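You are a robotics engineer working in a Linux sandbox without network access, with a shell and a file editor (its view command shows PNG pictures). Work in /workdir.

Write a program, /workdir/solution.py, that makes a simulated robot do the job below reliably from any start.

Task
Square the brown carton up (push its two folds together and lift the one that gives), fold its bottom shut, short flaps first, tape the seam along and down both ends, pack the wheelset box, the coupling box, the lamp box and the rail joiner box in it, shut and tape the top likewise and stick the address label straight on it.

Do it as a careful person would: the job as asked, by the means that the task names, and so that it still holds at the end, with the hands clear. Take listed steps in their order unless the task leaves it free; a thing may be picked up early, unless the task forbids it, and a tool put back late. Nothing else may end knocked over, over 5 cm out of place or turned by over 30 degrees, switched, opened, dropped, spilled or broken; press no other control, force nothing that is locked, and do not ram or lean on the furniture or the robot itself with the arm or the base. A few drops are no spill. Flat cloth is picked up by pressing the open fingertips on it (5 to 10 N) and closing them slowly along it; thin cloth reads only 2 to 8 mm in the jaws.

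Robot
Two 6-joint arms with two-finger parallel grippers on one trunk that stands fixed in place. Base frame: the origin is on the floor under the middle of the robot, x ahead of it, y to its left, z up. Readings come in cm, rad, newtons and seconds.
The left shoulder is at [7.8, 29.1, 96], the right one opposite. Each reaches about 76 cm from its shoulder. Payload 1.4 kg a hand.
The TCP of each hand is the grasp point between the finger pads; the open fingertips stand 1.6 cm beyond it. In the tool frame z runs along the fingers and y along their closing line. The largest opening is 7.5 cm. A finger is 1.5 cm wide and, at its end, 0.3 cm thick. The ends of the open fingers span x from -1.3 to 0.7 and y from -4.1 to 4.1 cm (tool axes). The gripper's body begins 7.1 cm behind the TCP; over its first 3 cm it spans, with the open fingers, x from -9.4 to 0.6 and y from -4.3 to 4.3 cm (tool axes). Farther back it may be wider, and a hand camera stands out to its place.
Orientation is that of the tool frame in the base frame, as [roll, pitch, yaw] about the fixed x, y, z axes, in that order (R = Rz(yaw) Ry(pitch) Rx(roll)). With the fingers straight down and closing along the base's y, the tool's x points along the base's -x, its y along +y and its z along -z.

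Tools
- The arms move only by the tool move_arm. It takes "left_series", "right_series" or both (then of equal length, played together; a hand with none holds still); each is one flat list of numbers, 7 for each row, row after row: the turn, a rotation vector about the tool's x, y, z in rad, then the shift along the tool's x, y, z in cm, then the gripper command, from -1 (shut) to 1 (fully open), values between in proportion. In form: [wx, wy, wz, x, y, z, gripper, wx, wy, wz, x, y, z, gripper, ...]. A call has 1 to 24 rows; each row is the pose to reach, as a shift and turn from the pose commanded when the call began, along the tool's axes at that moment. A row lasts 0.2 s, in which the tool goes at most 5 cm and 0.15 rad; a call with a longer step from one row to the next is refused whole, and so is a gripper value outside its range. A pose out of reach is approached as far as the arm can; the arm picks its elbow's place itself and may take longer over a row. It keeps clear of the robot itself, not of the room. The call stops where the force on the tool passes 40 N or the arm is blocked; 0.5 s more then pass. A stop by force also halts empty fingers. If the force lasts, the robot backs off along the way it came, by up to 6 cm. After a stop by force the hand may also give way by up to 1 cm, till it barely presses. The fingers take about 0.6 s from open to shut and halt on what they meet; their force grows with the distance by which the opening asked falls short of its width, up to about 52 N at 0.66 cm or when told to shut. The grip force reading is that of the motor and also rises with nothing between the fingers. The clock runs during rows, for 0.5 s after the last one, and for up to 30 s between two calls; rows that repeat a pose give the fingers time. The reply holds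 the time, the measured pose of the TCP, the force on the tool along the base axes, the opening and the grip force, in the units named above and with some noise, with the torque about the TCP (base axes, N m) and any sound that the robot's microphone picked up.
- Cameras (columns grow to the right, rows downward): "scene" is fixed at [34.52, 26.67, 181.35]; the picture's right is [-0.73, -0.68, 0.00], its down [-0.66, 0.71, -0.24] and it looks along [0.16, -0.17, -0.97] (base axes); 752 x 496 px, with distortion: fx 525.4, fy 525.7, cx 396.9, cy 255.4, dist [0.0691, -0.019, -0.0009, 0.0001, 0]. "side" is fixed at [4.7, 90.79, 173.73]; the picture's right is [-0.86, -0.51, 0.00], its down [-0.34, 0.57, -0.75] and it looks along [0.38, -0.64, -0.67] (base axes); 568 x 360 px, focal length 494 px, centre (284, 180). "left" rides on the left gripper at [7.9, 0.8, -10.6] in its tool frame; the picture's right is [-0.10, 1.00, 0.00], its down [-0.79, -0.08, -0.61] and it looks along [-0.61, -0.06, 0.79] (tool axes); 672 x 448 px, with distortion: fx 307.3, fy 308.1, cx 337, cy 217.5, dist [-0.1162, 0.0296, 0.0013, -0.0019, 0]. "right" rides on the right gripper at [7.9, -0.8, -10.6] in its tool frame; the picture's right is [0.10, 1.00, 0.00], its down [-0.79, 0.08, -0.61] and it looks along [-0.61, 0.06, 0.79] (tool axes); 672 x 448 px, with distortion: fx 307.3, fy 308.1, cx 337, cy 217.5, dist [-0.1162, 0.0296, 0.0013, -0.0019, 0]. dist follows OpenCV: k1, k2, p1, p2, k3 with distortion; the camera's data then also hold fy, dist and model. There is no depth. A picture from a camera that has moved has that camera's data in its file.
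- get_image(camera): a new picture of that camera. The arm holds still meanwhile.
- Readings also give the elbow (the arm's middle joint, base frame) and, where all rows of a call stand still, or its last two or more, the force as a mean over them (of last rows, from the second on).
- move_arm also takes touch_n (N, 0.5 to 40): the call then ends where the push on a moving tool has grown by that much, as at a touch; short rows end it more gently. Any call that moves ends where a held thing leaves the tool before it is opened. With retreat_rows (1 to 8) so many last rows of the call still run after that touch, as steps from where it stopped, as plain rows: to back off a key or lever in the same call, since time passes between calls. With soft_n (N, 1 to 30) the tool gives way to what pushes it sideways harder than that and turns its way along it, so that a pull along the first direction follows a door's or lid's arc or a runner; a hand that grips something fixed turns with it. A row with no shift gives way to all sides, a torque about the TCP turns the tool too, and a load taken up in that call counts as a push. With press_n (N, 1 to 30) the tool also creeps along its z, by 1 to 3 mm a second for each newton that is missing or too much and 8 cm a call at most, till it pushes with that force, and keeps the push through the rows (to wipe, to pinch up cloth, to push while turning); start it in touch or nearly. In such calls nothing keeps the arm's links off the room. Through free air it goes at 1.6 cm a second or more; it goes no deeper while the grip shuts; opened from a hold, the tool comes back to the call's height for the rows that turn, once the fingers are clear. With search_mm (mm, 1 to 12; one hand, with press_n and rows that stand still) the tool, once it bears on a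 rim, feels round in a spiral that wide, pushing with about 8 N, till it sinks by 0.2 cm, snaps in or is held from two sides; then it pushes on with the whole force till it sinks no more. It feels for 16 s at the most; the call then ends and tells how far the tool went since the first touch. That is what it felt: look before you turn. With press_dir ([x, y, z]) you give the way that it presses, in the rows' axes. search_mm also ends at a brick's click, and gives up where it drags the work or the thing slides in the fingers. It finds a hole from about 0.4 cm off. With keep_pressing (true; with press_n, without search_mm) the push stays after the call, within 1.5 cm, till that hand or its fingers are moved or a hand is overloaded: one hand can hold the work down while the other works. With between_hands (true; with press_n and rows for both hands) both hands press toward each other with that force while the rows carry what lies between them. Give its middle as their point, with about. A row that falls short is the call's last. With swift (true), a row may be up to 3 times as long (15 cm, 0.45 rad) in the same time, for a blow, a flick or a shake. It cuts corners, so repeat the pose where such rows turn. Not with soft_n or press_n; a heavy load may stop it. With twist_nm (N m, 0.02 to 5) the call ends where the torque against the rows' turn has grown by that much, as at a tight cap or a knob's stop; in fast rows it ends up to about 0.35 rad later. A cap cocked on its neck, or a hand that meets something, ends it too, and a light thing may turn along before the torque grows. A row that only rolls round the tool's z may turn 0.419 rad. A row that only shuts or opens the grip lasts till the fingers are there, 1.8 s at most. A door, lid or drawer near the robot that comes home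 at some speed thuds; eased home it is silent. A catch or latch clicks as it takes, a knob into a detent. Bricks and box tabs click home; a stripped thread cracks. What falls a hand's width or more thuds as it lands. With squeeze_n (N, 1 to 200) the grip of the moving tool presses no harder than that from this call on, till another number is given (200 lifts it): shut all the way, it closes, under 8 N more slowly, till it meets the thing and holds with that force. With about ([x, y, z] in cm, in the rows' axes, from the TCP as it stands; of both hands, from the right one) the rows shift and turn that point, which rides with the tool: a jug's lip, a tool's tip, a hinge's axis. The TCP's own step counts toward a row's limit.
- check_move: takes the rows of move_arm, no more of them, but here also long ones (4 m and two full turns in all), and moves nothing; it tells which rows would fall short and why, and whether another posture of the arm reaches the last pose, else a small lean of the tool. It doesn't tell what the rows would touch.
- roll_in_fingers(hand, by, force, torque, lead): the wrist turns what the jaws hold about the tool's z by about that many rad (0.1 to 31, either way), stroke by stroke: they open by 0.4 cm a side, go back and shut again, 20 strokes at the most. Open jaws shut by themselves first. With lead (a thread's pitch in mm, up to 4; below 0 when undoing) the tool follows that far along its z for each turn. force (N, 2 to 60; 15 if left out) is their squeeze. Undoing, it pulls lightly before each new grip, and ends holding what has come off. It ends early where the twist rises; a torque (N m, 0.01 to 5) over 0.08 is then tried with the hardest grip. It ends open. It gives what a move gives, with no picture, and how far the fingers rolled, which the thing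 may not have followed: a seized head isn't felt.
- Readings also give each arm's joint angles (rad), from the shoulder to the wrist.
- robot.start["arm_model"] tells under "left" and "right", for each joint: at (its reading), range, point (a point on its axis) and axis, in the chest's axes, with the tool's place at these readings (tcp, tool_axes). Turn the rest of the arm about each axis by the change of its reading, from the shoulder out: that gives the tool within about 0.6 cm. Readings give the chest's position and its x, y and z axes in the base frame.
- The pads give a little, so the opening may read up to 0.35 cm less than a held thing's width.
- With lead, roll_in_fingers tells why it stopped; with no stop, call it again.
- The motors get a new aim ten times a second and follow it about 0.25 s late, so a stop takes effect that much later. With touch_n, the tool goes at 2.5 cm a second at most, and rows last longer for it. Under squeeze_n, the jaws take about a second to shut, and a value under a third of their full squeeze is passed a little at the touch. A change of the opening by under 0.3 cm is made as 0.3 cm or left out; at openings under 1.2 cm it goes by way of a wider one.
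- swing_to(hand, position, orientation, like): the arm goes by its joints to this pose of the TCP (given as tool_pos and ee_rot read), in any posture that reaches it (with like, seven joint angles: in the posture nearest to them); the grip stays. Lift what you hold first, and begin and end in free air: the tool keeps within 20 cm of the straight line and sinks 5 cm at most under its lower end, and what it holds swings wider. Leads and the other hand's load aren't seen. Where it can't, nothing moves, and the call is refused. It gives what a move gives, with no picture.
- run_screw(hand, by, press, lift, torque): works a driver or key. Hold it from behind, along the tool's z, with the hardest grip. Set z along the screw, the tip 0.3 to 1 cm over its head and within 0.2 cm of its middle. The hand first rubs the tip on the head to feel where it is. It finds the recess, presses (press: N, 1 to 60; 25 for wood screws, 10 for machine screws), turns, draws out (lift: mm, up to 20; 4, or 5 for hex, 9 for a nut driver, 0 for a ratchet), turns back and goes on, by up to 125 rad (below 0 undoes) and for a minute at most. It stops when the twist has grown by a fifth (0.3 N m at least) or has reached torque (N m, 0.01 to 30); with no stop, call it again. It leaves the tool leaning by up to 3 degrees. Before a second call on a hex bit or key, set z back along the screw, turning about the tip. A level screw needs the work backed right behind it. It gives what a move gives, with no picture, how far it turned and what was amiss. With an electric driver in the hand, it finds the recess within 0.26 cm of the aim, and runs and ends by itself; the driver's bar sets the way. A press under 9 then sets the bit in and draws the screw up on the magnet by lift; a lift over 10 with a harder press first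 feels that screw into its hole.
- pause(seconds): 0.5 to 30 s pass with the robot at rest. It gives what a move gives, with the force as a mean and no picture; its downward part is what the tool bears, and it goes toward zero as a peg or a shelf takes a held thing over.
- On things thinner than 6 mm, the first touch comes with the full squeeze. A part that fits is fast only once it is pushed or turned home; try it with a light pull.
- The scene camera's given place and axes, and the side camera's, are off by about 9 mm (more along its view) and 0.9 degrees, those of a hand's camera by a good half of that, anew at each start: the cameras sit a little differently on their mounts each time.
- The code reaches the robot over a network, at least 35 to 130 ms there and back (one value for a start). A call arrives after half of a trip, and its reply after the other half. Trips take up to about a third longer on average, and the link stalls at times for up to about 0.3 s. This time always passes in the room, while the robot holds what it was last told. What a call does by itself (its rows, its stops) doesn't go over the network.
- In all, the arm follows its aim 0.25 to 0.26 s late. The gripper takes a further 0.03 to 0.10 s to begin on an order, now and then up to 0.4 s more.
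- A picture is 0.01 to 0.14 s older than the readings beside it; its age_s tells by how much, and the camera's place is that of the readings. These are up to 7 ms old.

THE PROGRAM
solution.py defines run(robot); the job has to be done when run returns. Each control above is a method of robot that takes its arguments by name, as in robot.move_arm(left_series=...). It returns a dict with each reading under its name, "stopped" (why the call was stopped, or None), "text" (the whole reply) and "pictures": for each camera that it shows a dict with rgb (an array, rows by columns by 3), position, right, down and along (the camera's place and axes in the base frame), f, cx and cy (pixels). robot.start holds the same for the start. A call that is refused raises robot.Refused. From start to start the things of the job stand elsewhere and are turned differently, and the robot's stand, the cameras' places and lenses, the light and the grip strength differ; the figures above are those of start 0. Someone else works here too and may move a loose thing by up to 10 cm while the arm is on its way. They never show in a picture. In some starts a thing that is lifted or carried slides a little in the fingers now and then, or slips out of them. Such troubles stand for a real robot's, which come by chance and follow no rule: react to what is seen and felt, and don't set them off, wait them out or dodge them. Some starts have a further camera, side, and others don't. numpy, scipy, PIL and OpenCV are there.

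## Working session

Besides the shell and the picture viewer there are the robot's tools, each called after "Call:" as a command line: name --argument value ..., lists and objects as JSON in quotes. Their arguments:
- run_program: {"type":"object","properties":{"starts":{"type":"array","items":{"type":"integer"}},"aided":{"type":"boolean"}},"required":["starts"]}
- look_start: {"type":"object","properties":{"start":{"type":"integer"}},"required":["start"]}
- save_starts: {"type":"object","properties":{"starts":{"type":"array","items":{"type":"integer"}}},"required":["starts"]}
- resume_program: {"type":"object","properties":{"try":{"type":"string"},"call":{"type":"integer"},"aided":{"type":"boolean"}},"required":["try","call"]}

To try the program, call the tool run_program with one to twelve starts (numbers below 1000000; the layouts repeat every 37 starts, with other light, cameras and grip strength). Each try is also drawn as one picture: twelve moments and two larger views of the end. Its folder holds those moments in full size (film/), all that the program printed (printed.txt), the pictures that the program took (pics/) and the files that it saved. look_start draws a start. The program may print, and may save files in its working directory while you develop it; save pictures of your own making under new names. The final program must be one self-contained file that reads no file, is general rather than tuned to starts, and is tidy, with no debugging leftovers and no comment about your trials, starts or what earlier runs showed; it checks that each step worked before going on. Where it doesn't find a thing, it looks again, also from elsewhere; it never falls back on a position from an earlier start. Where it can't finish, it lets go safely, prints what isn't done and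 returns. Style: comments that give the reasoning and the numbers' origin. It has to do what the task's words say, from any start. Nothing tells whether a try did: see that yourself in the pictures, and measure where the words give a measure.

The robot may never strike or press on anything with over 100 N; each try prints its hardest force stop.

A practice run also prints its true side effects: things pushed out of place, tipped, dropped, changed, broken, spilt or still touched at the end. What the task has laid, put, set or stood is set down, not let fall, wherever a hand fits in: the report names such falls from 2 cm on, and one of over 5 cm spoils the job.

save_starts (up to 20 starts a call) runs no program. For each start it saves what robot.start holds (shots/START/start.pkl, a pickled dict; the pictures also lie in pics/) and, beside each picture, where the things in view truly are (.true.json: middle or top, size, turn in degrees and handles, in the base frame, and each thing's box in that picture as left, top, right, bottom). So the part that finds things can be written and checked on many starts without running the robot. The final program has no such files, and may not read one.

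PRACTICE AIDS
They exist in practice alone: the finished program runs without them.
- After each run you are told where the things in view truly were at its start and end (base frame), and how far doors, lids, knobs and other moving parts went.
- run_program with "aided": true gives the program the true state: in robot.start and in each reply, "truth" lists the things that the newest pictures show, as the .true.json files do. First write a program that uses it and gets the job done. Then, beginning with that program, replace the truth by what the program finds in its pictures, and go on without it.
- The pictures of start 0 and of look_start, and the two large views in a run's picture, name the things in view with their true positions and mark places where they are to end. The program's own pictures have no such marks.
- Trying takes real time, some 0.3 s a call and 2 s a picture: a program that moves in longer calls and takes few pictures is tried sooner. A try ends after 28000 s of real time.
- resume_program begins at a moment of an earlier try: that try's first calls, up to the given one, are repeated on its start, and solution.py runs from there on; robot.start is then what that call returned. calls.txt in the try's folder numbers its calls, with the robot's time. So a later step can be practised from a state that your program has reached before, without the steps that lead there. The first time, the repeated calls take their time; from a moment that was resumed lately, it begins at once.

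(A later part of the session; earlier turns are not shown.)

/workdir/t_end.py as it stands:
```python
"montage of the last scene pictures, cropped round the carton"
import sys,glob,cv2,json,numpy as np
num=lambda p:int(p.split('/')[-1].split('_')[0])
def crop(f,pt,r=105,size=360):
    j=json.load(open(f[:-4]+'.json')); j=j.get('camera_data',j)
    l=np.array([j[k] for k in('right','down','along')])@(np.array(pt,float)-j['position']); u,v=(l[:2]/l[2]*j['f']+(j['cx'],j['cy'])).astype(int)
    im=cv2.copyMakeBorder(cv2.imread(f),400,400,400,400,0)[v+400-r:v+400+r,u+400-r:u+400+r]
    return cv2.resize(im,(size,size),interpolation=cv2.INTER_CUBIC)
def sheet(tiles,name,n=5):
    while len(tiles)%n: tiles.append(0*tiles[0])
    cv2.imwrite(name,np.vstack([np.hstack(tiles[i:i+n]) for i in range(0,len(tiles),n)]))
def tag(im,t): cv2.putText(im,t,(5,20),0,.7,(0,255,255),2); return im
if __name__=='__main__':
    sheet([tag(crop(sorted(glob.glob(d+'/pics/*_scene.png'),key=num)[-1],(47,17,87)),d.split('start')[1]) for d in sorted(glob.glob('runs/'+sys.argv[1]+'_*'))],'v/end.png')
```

View /workdir/v/end.png

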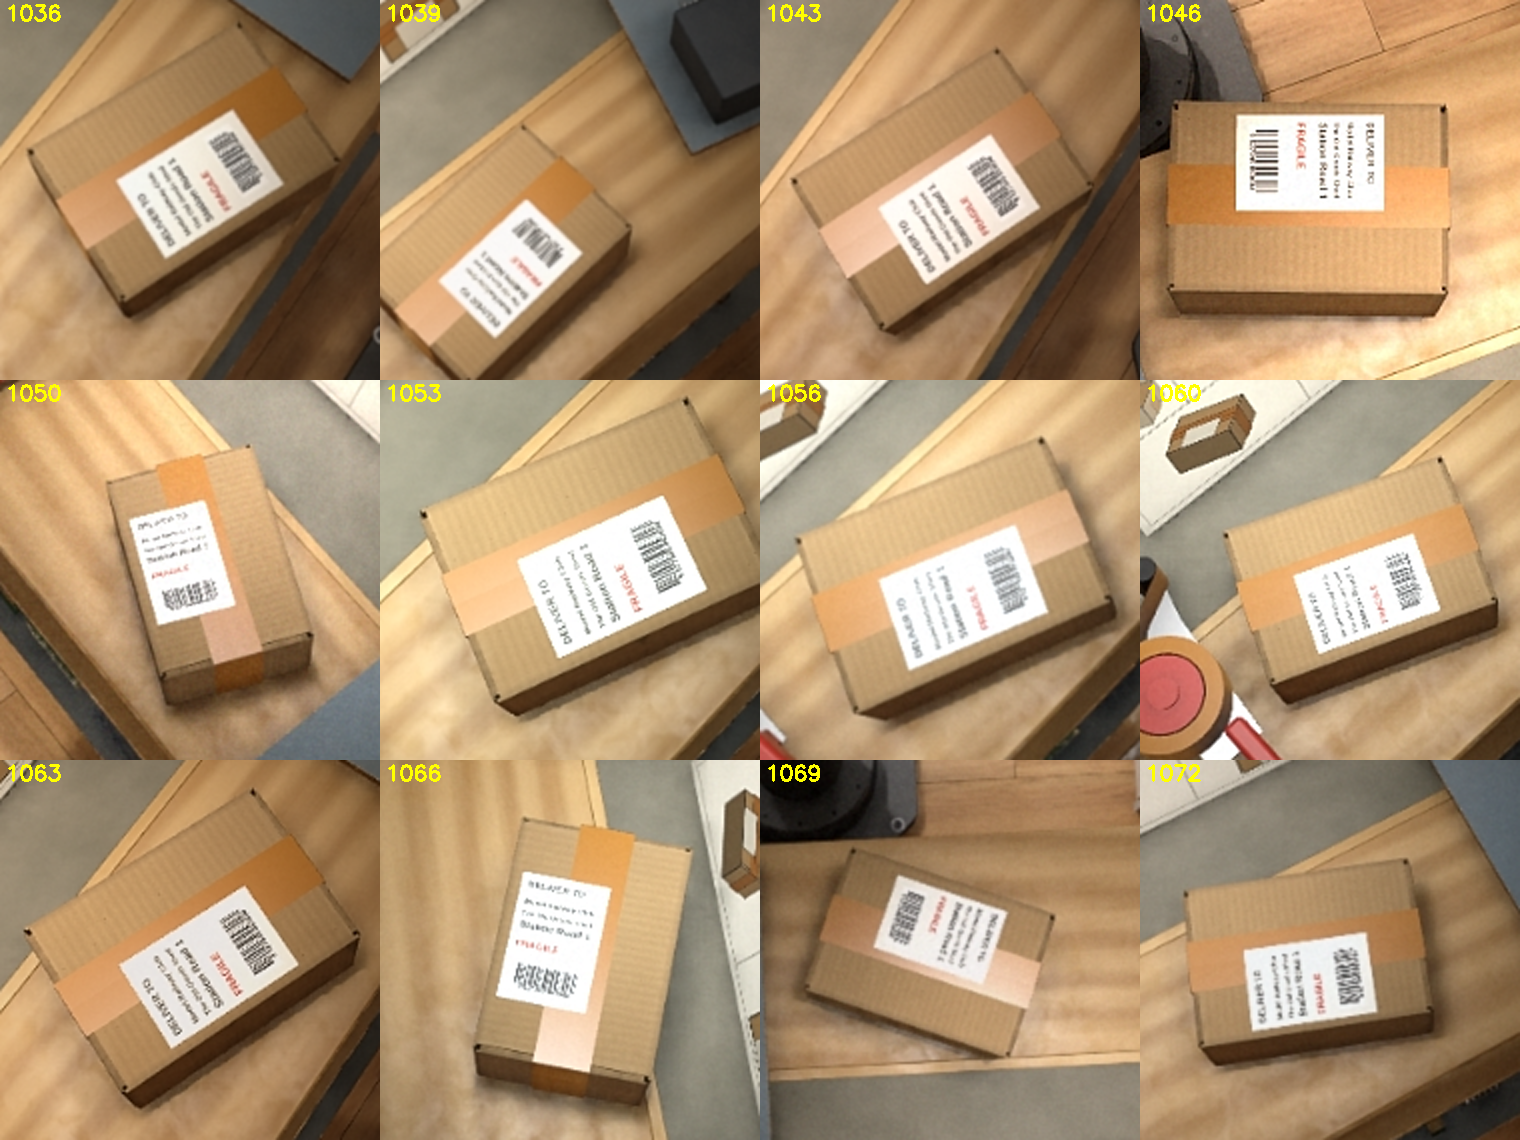

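View /workdir/v/mid.png

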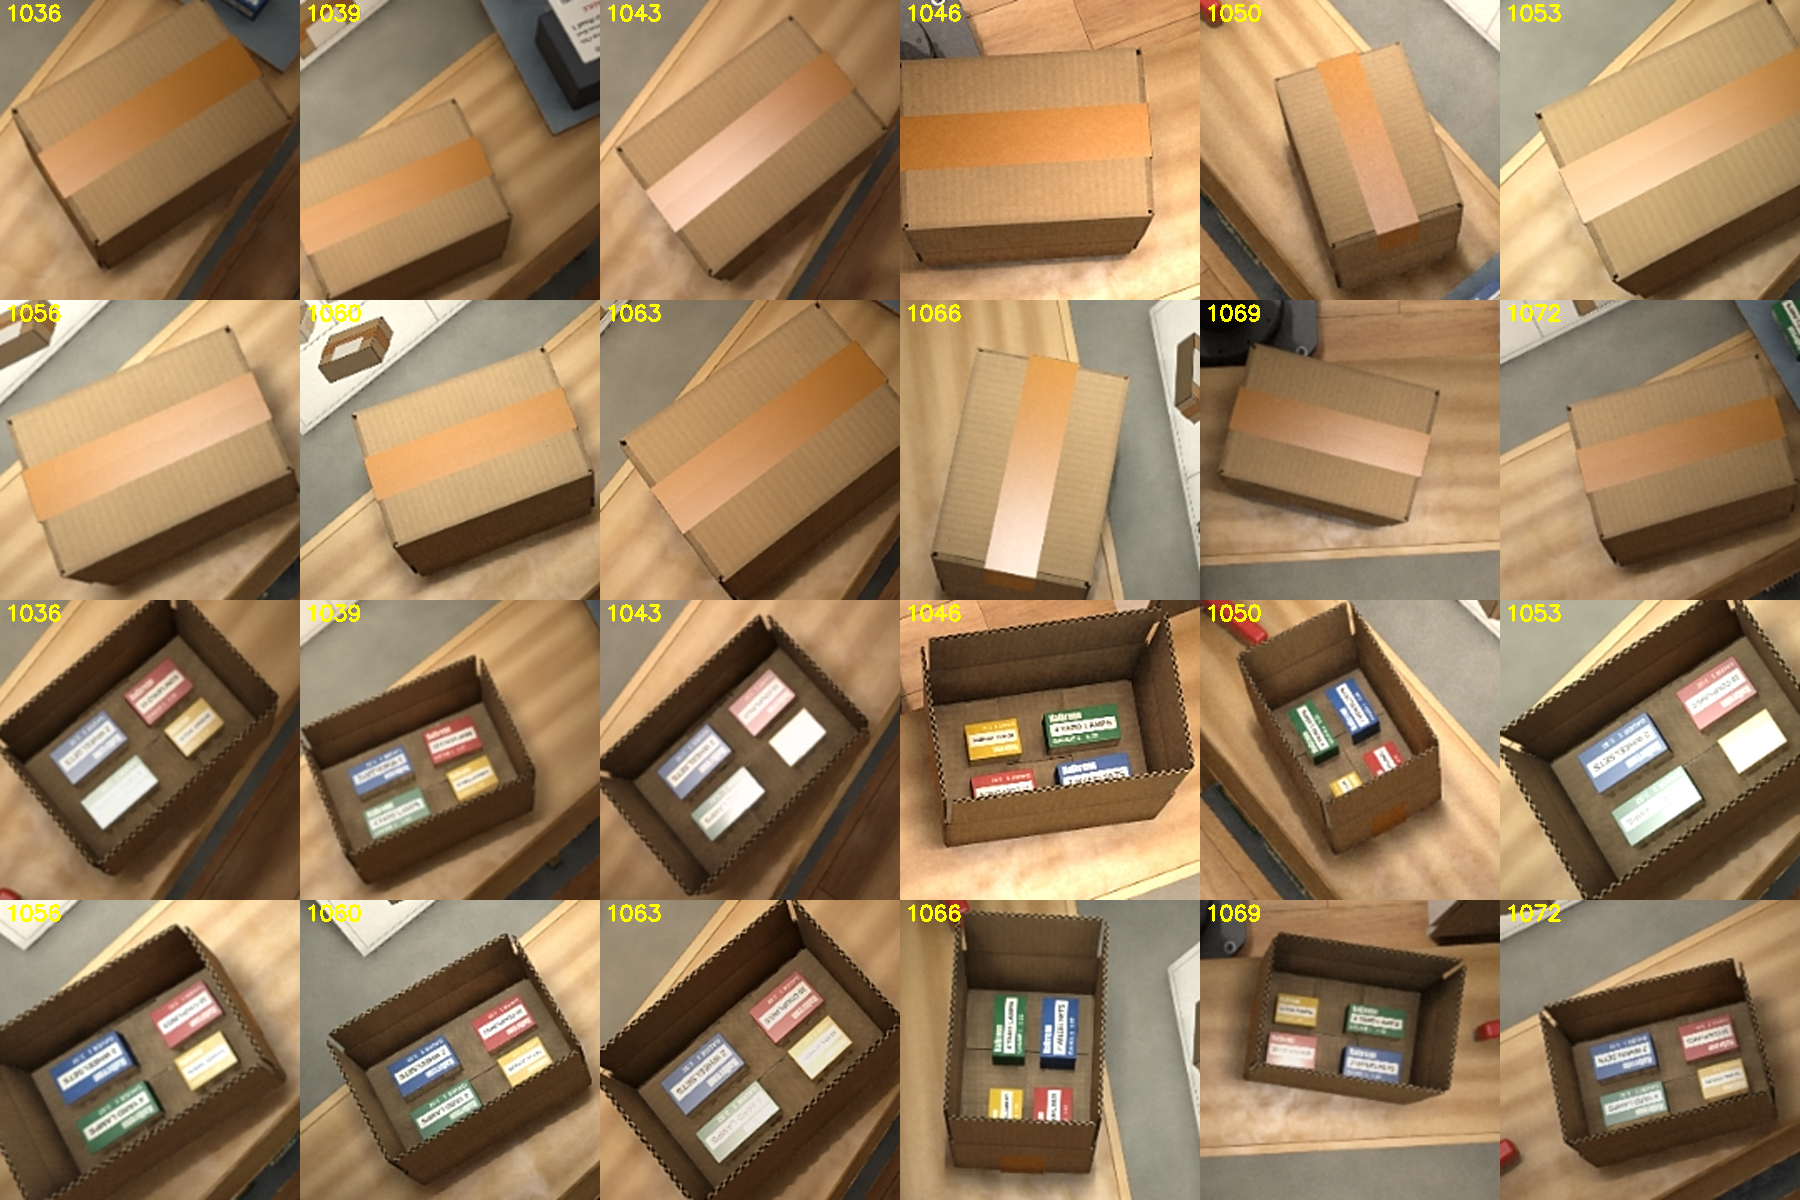

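```bash
cd /workdir; cat tr.py; head -3 runs/112_start1050/calls.txt; grep -v -E "move_arm|get_image|pause" runs/112_start1050/calls.txt | head -5; grep -n -i -E "stop|left the" runs/112_start1050/calls.txt runs/112_start1056/calls.txt runs/112_start1072/calls.txt | head
```

```text
"tr.py FIRST LAST [run] : the trace of a try; positions in the frame of the carton as the program believed it"
import sys,glob,pickle; from dev import *
d=sorted(glob.glob('runs/'+(sys.argv[3] if len(sys.argv)>3 else '')+'*'))[-1]; a,b=int(sys.argv[1]),int(sys.argv[2]); f=open(d+'/trace.pkl','rb')
fm=lambda v,k=1:'('+','.join('%.*f'%(k,x) for x in v)+')'
while True:
    try: r=pickle.load(f)
    except EOFError: break
    if not a<=r['n']<=b: continue
    c=r['carton']; P=c.place if c else Place(NOTHING,0); out=[]
    for k,h in r['hands'].items():
        g=h['goal']
        if g is not None: out.append(f"{k.upper()}{fm(P.local(h['p']))} e{fm((h['p']-g.p)@P.R)} r{fm(np.degrees(rotvec(h['R']@g.R.T))@P.R,0)} F{fm(h['F']@P.R,0)}"+(' w%.2f'%h['w'] if h['w']>.1 else ''))
    t=true_carton(r['T'],c or Carton(P,True,False))
    if t: t,tilt=t; out.append('| '+fm(P.local(t.place.p))+' y%.0f s%.0f n%.0f f%.0f l%.0f r%.0f'%(t.place.yaw-P.yaw,*t[3:8])+(' tilt%.0f'%tilt if tilt>1.5 else ''))
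    print(r['n'],r['by'],*out,*[f'{k}{v}' for k,v in r['heard'].items()])
1 2.7 s move_arm
2 4.9 s move_arm
3 5.0 s get_image
```

```bash
cd /workdir; sed -n 1,330p src/f_job.py
```

```text
# ---------------------------------------------------------------------------------------
# The job
# ---------------------------------------------------------------------------------------

# A thing that lies about: its looks, the least score of a true match, and the middle and
# size of the room it takes. The scores lie between those of true and of false matches.
Thing = namedtuple("Thing", "shape score middle size")
THINGS = {
    "board": Thing(board_shape(), 0.4, (0, 0, -BOARD[2] / 2), BOARD),
    "label": Thing(label_shape(True), 0.7, (1.4, 0, -3.75), (14.2, 12, 7.5)),
    "gun": Thing(gun_shape(), 0.45, (9.3, 1.75, 2.9), (30.7, 12.5, 5.8)),
    "flat carton": Thing(flat_shape(), 0.66, (0, -HALF_X, 0.6), (2 * OPEN, 2 * (HALF_X + HALF_Y), 1.2)),
}
STRAYED_SCORE = 0.48   # for a box anywhere and on any face, where chance fits better
CARTON_SCORE = 0.22
GUN_EVIDENCE = 12
TRIES = 7


def sliding_grasp(tilt, gun, up=0):
    return Goal(gun.at(0, 0, 1 + up), aim(gun.yaw, tilt))


def working_grasp(gun, up=0):
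    """4 cm ahead of the handle's middle, with the tool's x toward the gun's nose: only so
    can the wrist roll it through the whole stroke."""
    return Goal(gun.at(4, 0, 0.5 + up), aim(gun.yaw, 0, 180))


def as_stop(flat, away, up, force=0):
    """The left fingertip beside the left fold of the flat or lying carton."""
    return Goal(flat.at(0.3, HALF_Y + away, up), flat.R @ rz(15) @ ry(-12) @ aim(-90, 24, 90), -force * Z, 0)


LIFTING_POSE = rz(-12) @ ry(-14) @ rx(30) @ aim(0, 0)   # of the right hand at the right fold
WORKING_GRIP = Pose(*working_grasp(Place(NOTHING, 0))[:2])
STRETCHES = "right end", "seam", "left end"

# The carton is worked on with its right end turned toward the right arm, which can then
# reach round to the far flap while the left hand brings the gun from the near side.
WORK_YAW = -22
PACKING_LEAN = 17   # lifts the hand's camera over the short flap
# Where each box goes in the carton: the left or right end, and the x of the far or near row.
SLOTS = dict(zip(BOXES, ((1, 3.1), (-1, 3.1), (1, -2.2), (-1, -2.2))))

# From these two poses the left hand's camera sees the bench beside and behind the carton.
SCANNING = Goal(vec(29, 43, 106), aim(24, 29), gap=WIDE), Goal(vec(33, 55, 107), aim(-2, 34, -50), gap=WIDE)

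# For calibrating, left hand and right. The fingertips are shown to the scene camera flat
# side up, over the middle of the work: x, y and azimuth. The hands' cameras look down on
# the things with their wrists rolled all ways: x, y, z, azimuth, tilt and roll.
SHOWING = (((52, 22, -35), (48, -10, 45)), ((52, 18, -50), (50, 2, 80)), ((42, 20, -30), (42, 4, 60)))
LOOKING = (((44, 24, 96, -17, 13, 100), (43, -9, 97, 42, 28, -100)),
           ((42, 18, 95, 5, 18, 0), (36, -15, 96, 30, 14, 0)),
           ((47, 22, 93, 12, 14, -100), (43, -14, 95, 13, 38, 100)),
           ((51, 25, 95, 18, 14, -140), (45, -4, 94, -23, 30, 140)))


class Job:
    def __init__(self, robot):
        self.robot = robot
        self.rig = Rig(robot)
        self.left, self.right = self.rig.hands
        self.places = {}
        self.carton = None
        self.gun_home = None   # where the gun lay at first
        self.gun_park = None   # where it lies ready
        self.gun_grip = None   # the hand's pose in its axes
        self.gun_finds = []    # how it has been found lying since it was lost
        self.first_offset = None   # where the hand's camera saw it when it was taken
        self.errors = None     # of the cameras and arms, once they are calibrated
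        self.sizes = {name: size for name, (_, size) in BOXES.items()}   # as they lie
        self.attitudes = []    # how else the carton may be lying if a turn goes wrong
        self.way_out = []      # takes the left hand out of the carton
        self.lost = set()      # things whose places are in doubt
        self.label_grip = None
        self.label_laid = False

    def steps(self):
        """What is to be done, in order."""
        close = (("fold the short flaps of the {}", self.fold_short_flaps),
                 ("fold the long flaps of the {}", self.fold_long_flaps),
                 ("tape the {}", self.tape))
        return [("find the things", self.survey),
                ("lay the tape gun ready", self.park_gun),
                ("square the carton up", self.square),
                ("stand the carton bottom up", self.stand_up),
                *[(name.format("bottom"), step) for name, step in close],
                ("turn the carton over", self.turn_over),
                *[("pack the " + name, partial(self.pack, name)) for name in BOXES],
                *[(name.format("top"), step) for name, step in close],
                ("put the tape gun back", self.return_gun),
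                ("stick the label on", self.stick_label)]

    def attempt(self, step):
        """Every step starts from what it finds, so after a snag it can simply be run again."""
        for tries in range(TRIES):
            try:
                if tries:
                    self.clear_hands()
                    self.take_stock()
                return step()
            except (Snag, self.robot.Refused) as snag:
                if tries == TRIES - 1:
                    raise Snag(str(snag)) from snag
                print(f"Once more, since {snag}.")

    def clear_hands(self):
        """Lets go of the carton, backs away from it and puts down what is carried."""
        rig, eased = self.rig, {}
        for hand in rig.hands:
            on_card = not hand.holds and hand.gap == 0 and hand.width > 0.12
            eased[hand] = [Goal(hand.p, hand.R, gap=hand.width + 1.5 if on_card else hand.gap)] * 3
        rig.send(eased)
        for hand in rig.hands:
            name = hand.holds
            if name not in (None, "label") and hand.width < 1:
                # A box that has slipped out is looked for under the hand.
                below = vec(*hand.p[:2], self.ground(hand.p))
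                self.note(name, self.places[name]._replace(p=below) if name in BOXES else self.places[name])
                self.lost.add(name)
                hand.let_go()
        way_out, self.way_out = self.way_out, []
        above = [goal for goal in way_out if goal.p[2] > self.left.p[2]]
        if above:
            rig.go(self.left, *above)
        for hand in rig.hands:
            # The best of some short ways: back along the fingers, up, or out to either side.
            ways = [Goal(hand.p + 4 * way + 2 * Z, hand.R) for way in (-hand.R[:, 2], Z, Y, -Y, -X)]
            ways = [goal for goal in ways if hand.joints_for(goal)[1] > 0] + [Goal(hand.p, hand.R)]
            rig.go(hand, max(ways, key=lambda goal: rig.ease(hand, [goal])), step=1)
            hand.recover_command()
        if self.left.holds == "gun":
            self.lay_gun_down()

    def take_stock(self):
        self.rest()
        for hand in self.rig.hands:
            hand.recover_command()
        if self.carton:
            self.see_carton("shear", "near", "far", "left", "right")
        if "gun" in self.lost:
            self.fetch_gun()

    def give_up(self):
        for wind_down in (self.clear_hands, self.put_boxes_down, self.rest):
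            try:
                wind_down()
            except (Snag, self.robot.Refused) as snag:
                print(f"While letting go: {snag}.")

    # -- Looking ------------------------------------------------------------------------

    def look(self, camera="scene"):
        picture = self.robot.get_image(camera=camera)["pictures"][camera]
        view = View(picture, self.left.covers() + self.right.covers(), 1 if camera == "scene" else 2)
        if self.errors is None:
            return view
        if camera == "scene":
            return view.moved(self.errors[camera])
        hand = self.left if camera == "left" else self.right
        return hand.arm.carry(view, hand.joints, self.errors[camera, "camera"])

    def rest(self, *hands):
        """Takes the hands out of the view: out to the sides, or with a load to its refuge."""
        goals = {hand: hand.refuge if hand.holds else Goal(vec(29, 55 * hand.side, 100), aim(47 * hand.side, 30))
                 for hand in hands or self.rig.hands}
        goals = {hand: goal for hand, goal in goals.items() if goal and length(goal.p - hand.p) > 3}
        if goals:
            self.rig.travel(goals)

    def note(self, name, place):
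        self.places[name] = place
        self.rig.obstacles[name] = [block(place, self.thing(name).middle, self.thing(name).size)]

    def thing(self, name):
        if name in BOXES:
            return Thing(box_shape(name, self.sizes[name]), 0.42, (0, 0, self.sizes[name][2] / 2), self.sizes[name])
        return THINGS[name]

    def note_carton(self, carton):
        self.carton = carton.grounded()
        self.rig.obstacles["carton"] = [self.carton.block()]

    def spot(self, view, name, guesses, reach, swing):
        """Notes the thing's place if the view shows it near one of the guesses."""
        if name in BOXES and self.errors:
            # Glare can wash a box's colour out, and then another box would fit as well.
            view.covers += [block(self.places[other], (0, 0, size[2] / 2), vec(*size) + 0.8)
                            for other, size in self.sizes.items() if other != name and other in self.places]
        thing = self.thing(name)
        place, score = max((view.find(thing.shape, guess, reach, swing) for guess in guesses), key=lambda fit: fit[1])
        found = score > thing.score
        if name in BOXES and name in self.places:
            # A box that may have fallen can lie on any face, and on the board or beside it.
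            place = place._replace(p=vec(*place.p[:2], self.ground(place.p)))
            long, wide, high = BOXES[name][1]
            fits = [(*view.find(box_shape(name, size), place, 2, 90), size, bonus) for size, bonus in (
                ((long, wide, high), 0.05), ((long, high, wide), 0), ((wide, high, long), 0))]
            place, score, size, _ = max(fits, key=lambda fit: fit[1] + fit[3])
            found = score > STRAYED_SCORE and place.p[0] > self.front - 3
            if found:
                self.sizes[name] = size
        if found:
            self.note(name, place)
        return found

    def ground(self, point):
        """The height of what lies under a point: the carton's floor, the board or the bench."""
        for place, half, height in ((self.carton and self.carton.place, (HALF_X, HALF_Y), 2 * CARD),
                                    (self.places["board"], (BOARD[0] / 2, BOARD[1] / 2), BOARD[2])):
            if place and (np.abs(place.local(point)[:2]) < half).all():
                return BENCH + height
        return BENCH

    def hand_views(self, point):
        """Pictures of a point from the nearer empty hand, each from another side."""
        hand = max(self.rig.hands, key=lambda hand: (not hand.holds, hand.side * (point[1] - 5)))

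        def facing(azimuth, distance, tilt):
            # The camera's free view, between its rim and the fingertips, is some 22 degrees off the fingers' line.
            R = aim(azimuth, tilt)
            return Goal(point - distance * aim(azimuth, tilt + 22)[:, 2] - R @ HAND_CAMERA, R, gap=WIDE)

        for azimuth in bearing(point - hand.arm.turret) + vec(0, 25, -25):
            goals = [facing(azimuth, distance, tilt) for tilt in (15, 22, 30, 38, 46) for distance in (40, 33)]
            if self.rig.try_travel({hand: self.rig.choose(hand, goals, lambda goal: [goal], enough=0.6)}):
                yield self.look(hand.name)

    def look_for(self, name, guesses, reach, swing):
        """From above, else from a hand, whose picture takes in less of the bench."""
        self.rest()
        closer = self.hand_views(np.mean([guess.p for guess in guesses], 0))
        if not (self.spot(self.look(), name, guesses, reach, swing)
                or any(self.spot(view, name, guesses, np.minimum(reach, (12, 16)), swing) for view in closer)):
            raise Snag(f"the {name} is not to be found")

    def search(self, name):
        """Finds a thing that may no longer be where it was."""
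        self.look_for(name, [self.places[name]], *(22, 90) if name in BOXES else (12, 45))

    def reach_for(self, name, goals_of, camera):
        """Travels to goals beside a thing, and makes sure that it hasn't been moved since."""
        for _ in range(3):
            before = self.places[name]
            self.rig.travel(goals_of(before))
            if self.look(camera).confirms(self.thing(name).shape, before, 0.8 * self.thing(name).score, 1.2):
                return before
            self.search(name)
            if length(self.places[name].p - before.p) < 1:
                self.rig.travel(goals_of(self.places[name]))
                return self.places[name]
        raise Snag(f"the {name} keeps being elsewhere")

    def see_carton(self, *unknown):
        """Measures the carton's place and the named angles, and tells how it lies."""
        def best(view, guesses):
            return max((guess.fit(view, unknown) for guess in guesses),
                       key=lambda fit: view.evidence(fit[0].shape(), fit[0].place))

        self.rest()
        for view in chain((self.look() for _ in range(2)), self.hand_views(self.carton.place.p)):
            carton, score = best(view, (self.carton, *self.attitudes))
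            # A true fit of the lying tube scores 0.45 or so. One that has sunk back can be
            # mistaken for a square one beside it, at a score of under 0.4.
            if self.carton.lying and not self.carton.foot_shut and score < 0.42:
                carton, score = best(view, (carton, *self.carton.sprung_back()))
            if score > CARTON_SCORE * (2 if carton.shape().spots else 1):
                self.attitudes = []
                return self.note_carton(carton)
            unknown = "shear", "near", "far", "left", "right"
        raise Snag("the carton is not to be seen as it should be")

    def approach(self, goals_of):
        """Travels to goals beside the carton, and makes sure that it hasn't been moved."""
        for _ in range(3):
            before = self.carton.place
            self.rig.travel(goals_of(before))
            if self.look().confirms(self.carton.shape(), before, CARTON_SCORE, 0.8):
                return before
            self.see_carton()
            if not self.carton.place.differs(before, 0.8, 3):
                self.rig.travel(goals_of(self.carton.place))
                return self.carton.place
        raise Snag("the carton keeps being elsewhere")

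    def whereabouts(self):
        """Each thing, where to begin looking for it, and how far off and turned it may be.
        The feeder and the boxes stand on the board, the feeder at either end."""
        yield "board", [Place(vec(57, -18, BENCH + BOARD[2]), 0)], (12, 16), 35
        board = self.places.get("board")
        if board:
            yield "label", [Place(board.at(11 * end, 0, LABEL_Z - board.p[2]), board.yaw + 90 - 90 * end)
                            for end in (1, -1)], 6, 15
            for name in BOXES:
                yield name, [board], (20, 10), 30
        yield "flat carton", [Place(vec(48, 20, BENCH), 0)], (10, 18), 35
        yield "gun", [Place(vec(42, 42, BENCH), 0)], (10, 18), 35

    def survey(self):
        # Till the things are found, all that is lower than the feeder counts as taken.
        # Behind the work stands the instruction card.
        self.rig.obstacles = {"bench": [Block(vec(100, 0, BENCH - 20), LEVEL, vec(73, 200, 20))],
                              "trunk": [Block(vec(0, 0, 66), LEVEL, vec(15.8, 45, 20)),
                                        *[Block(vec(4, y, 90), LEVEL, vec(8, 4, 12)) for y in (-30, 30)]],
                              "card": [Block(vec(80, 25, 95), LEVEL, vec(15, 27, 15))],
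                              "unseen": [Block(vec(65, 0, BENCH), LEVEL, vec(35, 70, 9))]}
        self.places = {}
        self.rest()
        view = self.look()
        for thing in self.whereabouts():
            self.spot(view, *thing)
        if not self.places:
            raise Snag("nothing is in view to calibrate by")
        if self.errors is None:
            self.calibrate(view)
        for name, *where in self.whereabouts():
            if name not in self.places:
                self.look_for(name, *where)
        del self.rig.obstacles["unseen"]
        board = self.places["board"]
        corners = np.array([board.at(x * BOARD[0] / 2, y * BOARD[1] / 2, 0) for x in (-1, 1) for y in (-1, 1)])
        # There is bench at least as near as the board and the gun's butt, which lie on it.
        self.front = min(corners[:, 0].min(), self.places["gun"].at(-6.5, 0, 0)[0])
        self.board_edge = corners[:, 1].max()
        self.rig.obstacles["card"] = [Block(vec(max(self.front + 48, 80), 25, 95), LEVEL, vec(15, 27, 15))]

    def calibrate(self, scene):
```

```bash
cd /workdir; cat t_seq.py; python3 - <<'E'
import glob
for s in (1050,1056,1072,1036,1039,1069,1043):
    d=f'runs/112_start{s}'
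    L=[l.split() for l in open(d+'/calls.txt')]
    print(s,'pauses at',[(w[0],w[1]) for w in L if w[3]=='pause'][::4])
    print('   ',''.join({'move_arm':'m','get_image':'I','pause':'p'}.get(w[3],'?') for w in L))
E
```

```text
"all scene pictures of a try between two picture numbers"
from t_end import *
d='runs/'+sys.argv[1]; a,b=map(int,sys.argv[2:4]); r=int(sys.argv[4]) if len(sys.argv)>4 else 170
fs=[f for f in sorted(glob.glob(d+'/pics/*_scene.png'),key=num) if a<=num(f)<=b]
sheet([tag(crop(f,(50,16,84),r,230),str(num(f))) for f in fs[:40]],'v/g.png',8); print(len(fs))
1050 pauses at [('107', '241.4'), ('287', '648.1'), ('488', '1056.2')]
    mmImmImmImmImmIImmIImmIImmIImmmImmmmmmmImmmImmImmmmmmmmmmmmmmmImmmmmmmmmmImmImmmImmImmmmmmmmmmmmmmmmmmmmmmpmmmImmmImmmmmmmmmmmmmmmImmImpmmmImmImpmmmImmImmpmmmImmImmmmmmmmmmmImmImmmmmmmmmmmmmmImImmmmmmmmmmImImmmIImImImImmmmmmmmmmmmmmmmmImImmmmmmImmImmmmmmmmmmmmmmmmmmmmmmmmmmmImmImmmmmmmpmmmmImmImmmmmmmpmmmmImImmmmmmmmmmmmImmImmmmImmmmmmmmmImImImmmmmmmmmmmmImmImmmmmImmmmmmmmmImImImmmmmmmmmmmmImmImmmmImmmmmmmmmImImImmmmmmmmmmmmImmImmmmmImmmmmmmmmImImmImmmmmmmmmmImmImpmmmImmImpmmmImmImmpmmmImmImmmmmmmmmmmmmmImImmmmmmmmmmImImmmIImImImImmmmmmmmmmmmmmmmmmImImmmmmmImmImmmmmmmmmmmmmmmmmmmmmmmmmmImImmmmmmImmmmImImmmmmmmmmmmmmImmmmmmmmmmmmmmmmmmmII
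1056 pauses at [('69', '156.6'), ('247', '564.9'), ('486', '1052.8')]
    mmImmImmImmImmIImmIImmIImmIImmmImmmmmmmImmmImmImmmmmmmmmmmmmmmmmmmmmpmmmImmImmmmmmmmmmmmmmmImmImpmmmImmImpmmmImmImmpmmmImmImmmmmmmmmmmImmImmmmmmmmmmmmmmImImmmmmmmmmmImImmmIImImImImmmmmmmmmmmmmmmmImImmmmmImmImmmmmmmmmmmmmmmmmmmmmmmmmmmImmImmmmmmmmpmmmmImmImmmmmmmmpmmmmImImmmmmmmmmmmmImmImmmmmmmmmIImImmmmmmmmmmmmImmImmmmImmmmmmmmmmImImImmmmmmmmmmmmImmImmmmImmmmmmmmmImImImmmmmmmmmmmmImmImmmmImmmmmmmmImImImmmmmmmmmmmmImmImmImmImmmmmImmmmmmmmmmmImImmImmmmmmmmmmmImmImpmmmImmImpmmmImmImmpmmmImmImmmmmmmmmmmmmmImImmmmmmmmmmImImmmIImImImImmmmmmmmmmmmmmmmImImmmmmImmmImmmmmmmmmmmmmmmmmmmmmmmmmmmImImImImImmmmmmImmmmImImmmmmmmmmmmmImmmmmmmmmmmmmmmmmmII
1072 pauses at [('104', '237.2'), ('271', '620.4'), ('482', '1039.9')]
    mmImmImmImmImmIImmIImmIImmIImmmImmmmmmmImmmImmImmmmmmmmmmImmImmmImmImmmmmmmmmmImmImmmmmmmmmmmmmmmmmmmmmpmmmImmImmmmmmmmmmmmmmmImmImpmmmImmImpmmmImmImmpmmmImmImmmmmmmmmmmmmmImImmmmmmmmmmImImmmIImImImImmmmmmmmmmmmmmmmmmImImmmmmmImmImmmmmmmmmmmmmmmmmmmmmmmmmmmmImmImmmmmmmmpmmmmImmImmmmmmmmpmmmmImImmmmmmmmmmmmImmImmImmImmmmImmmmmmmmmmImImImmmmmmmmmmmmImmImmmmmImmmmmmmmImImImmmmmmmmmmmmImmImmmmImmmmmmmmmmImImImmmmmmmmmmmmImmImmmmmImmmmmmmmmmImImmImmmmmmmmmmmImmImpmmmImmImpmmmImmImmpmmmImmImmmmmmmmmmmmmmImImmmmmmmmmmImImmmIImImImImmmmmmmmmmmmmmmmmmmImImmmmmmmImmmImmmmmmmmmmmmmmmmmmmmmmmmmmmImImIImmmmmmmmmmmmmImIImmmmmmmmmmImIImImImmmmmmImmmmImImmmmmmmmmmmmImmmmmmmmmmmmmmmmmmII
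1036 pauses at [('120', '280.2'), ('318', '718.5'), ('527', '1142.5')]
    mmImmImmImmImmIImmIImmIImmIImmmImmmmmmmImmmImmImmmmmmmmmmmmmmmImmImmImmmImmImmmmmmmmmmmmmImmmImmImmmmmmmmmmmmmmmmmmmmmmpmmmImmImmmmmmmmmmmImmmImmmmmmmmmmmmmmmImmImpmmmImmImpmmmImmImmpmmmImmImmmmmmmmmmmImmImmmmmmmmmmmmmmImImmmmmmmmmmImImmmIImImImImmmmmmmmmmmmmmmmmmImImmmmmmImmmImmmmmmmmmmmmmmmmmmmmmmmmmmmmImmImmmmmmmpmmmmImmImmmmmmmmpmmmmImImmmmmmmmmmmmImmImmmmImmmmmmmmmmImImImmmmmmmmmmmmImmImmmmmImmmmmmmmImImImmmmmmmmmmmImmImmImmImmmmImmmmmmmmmmImImImmmmmmmmmmmImmImmmmmImmmmmmmmmmImImmImmmmmmmmmmmImmImpmmmImmImpmmmImmImmpmmmImmImmmmmmmmmmmmmmImImmmmmmmmmmImImmmIImImImImmmmmmmmmmmmmmmmmmImImmmmmmImmImmmmmmmmmmmmmmmmmmmmmmmmmmmmmImImmmmmmImmmmImImmmmmmmmmmmmmImmmmmmmmmmmmmmmmmmII
1039 pauses at [('91', '213.4'), ('271', '642.1'), ('601', '1314.7')]
    mmImmImmImmImmIImmIImmIImmIImmmImmmmmmmImmmImmImmmmmmmmmmImmImmmImmImmmmmmmmmmmmmmmmmmmmmmpmmmImmmImmmmmmmmmmmmmmmImmImpmmmImmImpmmmImmImmpmmmImmImmmmmmmmmmmImmmImmmmmmmmmmmmmmImImmmmmmmmmmImImmmIImImImImmmmmmmmmmmmmmmmmImImmmmmImmImmmmmmmmmmmmmmmmmmmmmmmmmmImmImmmmmmmmpmmmmImmImmmmmmmmpmmmmImmImmmmmmmmmmmmImImImmmmmIImImmmmmmmmImImImmmmmmmmmImImImmmmmmmmmmmmmmmImmImmmmImmmmmmmmmmImImImmmmmmmmImImmmmmmmmmmmmImmImmmmImmmmmmmmImImImImImImImImmmmmmmmImImmmmmmmmmImImmmmmmmmmmmmImmImmmmImmmmmmmmmmImImImmmmmmmmmImImImmmmmmmmmmImImmmmmmmmmmmImmImmmmImmmmmmmmmmImImmImmmmmmmmmmmImmImpmmmImmImpmmmImmImmpmmmImmImmmmmmmmmmmmImmImmmmmmmmmmmmmmImImmmmmmmmmmImImmmIImImImImmmmmmmmmmmmmmmmmmImImmmmmImmImmmmmmmmmmmmmmmmmmmmmmmmmmmmImImmmmmmmImmmmmmmmmmmImImmmmImImmmmmmmmmmmmmmImmmmmmmmmmmmmmmmmmII
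1069 pauses at [('70', '156.3'), ('254', '559.8'), ('487', '1021.0')]
    mmImmImmImmImmIImmIImmIImmIImmmImmmmmmmImmmImmImmmmmmmmmmmmmmmmmmmmmmpmmmImmmImmmmmmmmmmmmmmmImmImpmmmImmImpmmmImmImmpmmmImmImmmmmmmmmmImmImmmmmmmmmmmmmmImImmmmmmmmmmImImmmIImImImImmmmmmmmmmmmmmmmmmmmImImmmmmmImmmImmmmmmmmmmmmmmmmmmmmmmmmmmmmImmImmmmmmmpmmmmImmImmmmmmmpmmmmImImmmmmmmmmmmmImmImmmmImmmmmmmmmImImImmmmmmmmmmmmImmImmmmImmmmmmmmmmImImImmmmmmmmmmmmImmImmmmImmmmmmmmmmImImImmmmmmmmmmmmImmImmmmmmmmmmIImImmmmmmmmmmmmImmImmmmmImmmmmmmmmmImImmImmmmmmmmmmImmImpmmmImmImpmmmImmImmpmmmImmImmmmmmmmmmmmmmImImmmmmmmmmmImImmmIImImImImmmmmmmmmmmmmmmmmmmImImmmmmmImmImmmmmmmmmmmmmmmmmmmmmmmmmmmmImImImImmmmmmImmmmImImmmmmmmmmmmmmImmmmmmmmmmmmmmmmmmmII
1043 pauses at [('69', '153.9'), ('252', '558.1'), ('452', '959.2')]
    mmImmImmImmImmIImmIImmIImmIImmmImmmmmmmImmmImmImmmmmmmmmmmmmmmmmmmmmpmmmImmImmmmmmmmmmmmmmmImmImpmmmImmImpmmmImmImmpmmmImmImmmmmmmmmmmImmImmmmmmmmmmmmmmImImmmmmmmmmmImImmmIImImImImmmmmmmmmmmmmmmmmmmImImmmmmmImmImmmmmmmmmmmmmmmmmmmmmmmmmmmmImmImmmmmmmmpmmmmImmImmmmmmmpmmmmImImmmmmmmmmmmmImmImmmmImmmmmmmmmmImImImmmmmmmmmmmImmImmmmImmmmmmmmImImImmmmmmmmmmmImmImmmmImmmmmmmmmmImImImmmmmmmmmmmmImmImmmmImmmmmmmmmmImImmImmmmmmmmmmmImmImpmmmImmImpmmmImmImmpmmmImmImmmmmmmmmmmmmmImImmmmmmmmmmImImmmIImImImImmmmmmmmmmmmmmmmmmmImImmmmmImmImmmmmmmmmmmmmmmmmmmmmmmmmmmmImImmmmmmImmmmImImmmmmmmmmmmmImmmmmmmmmmmmmmmmmmII
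```

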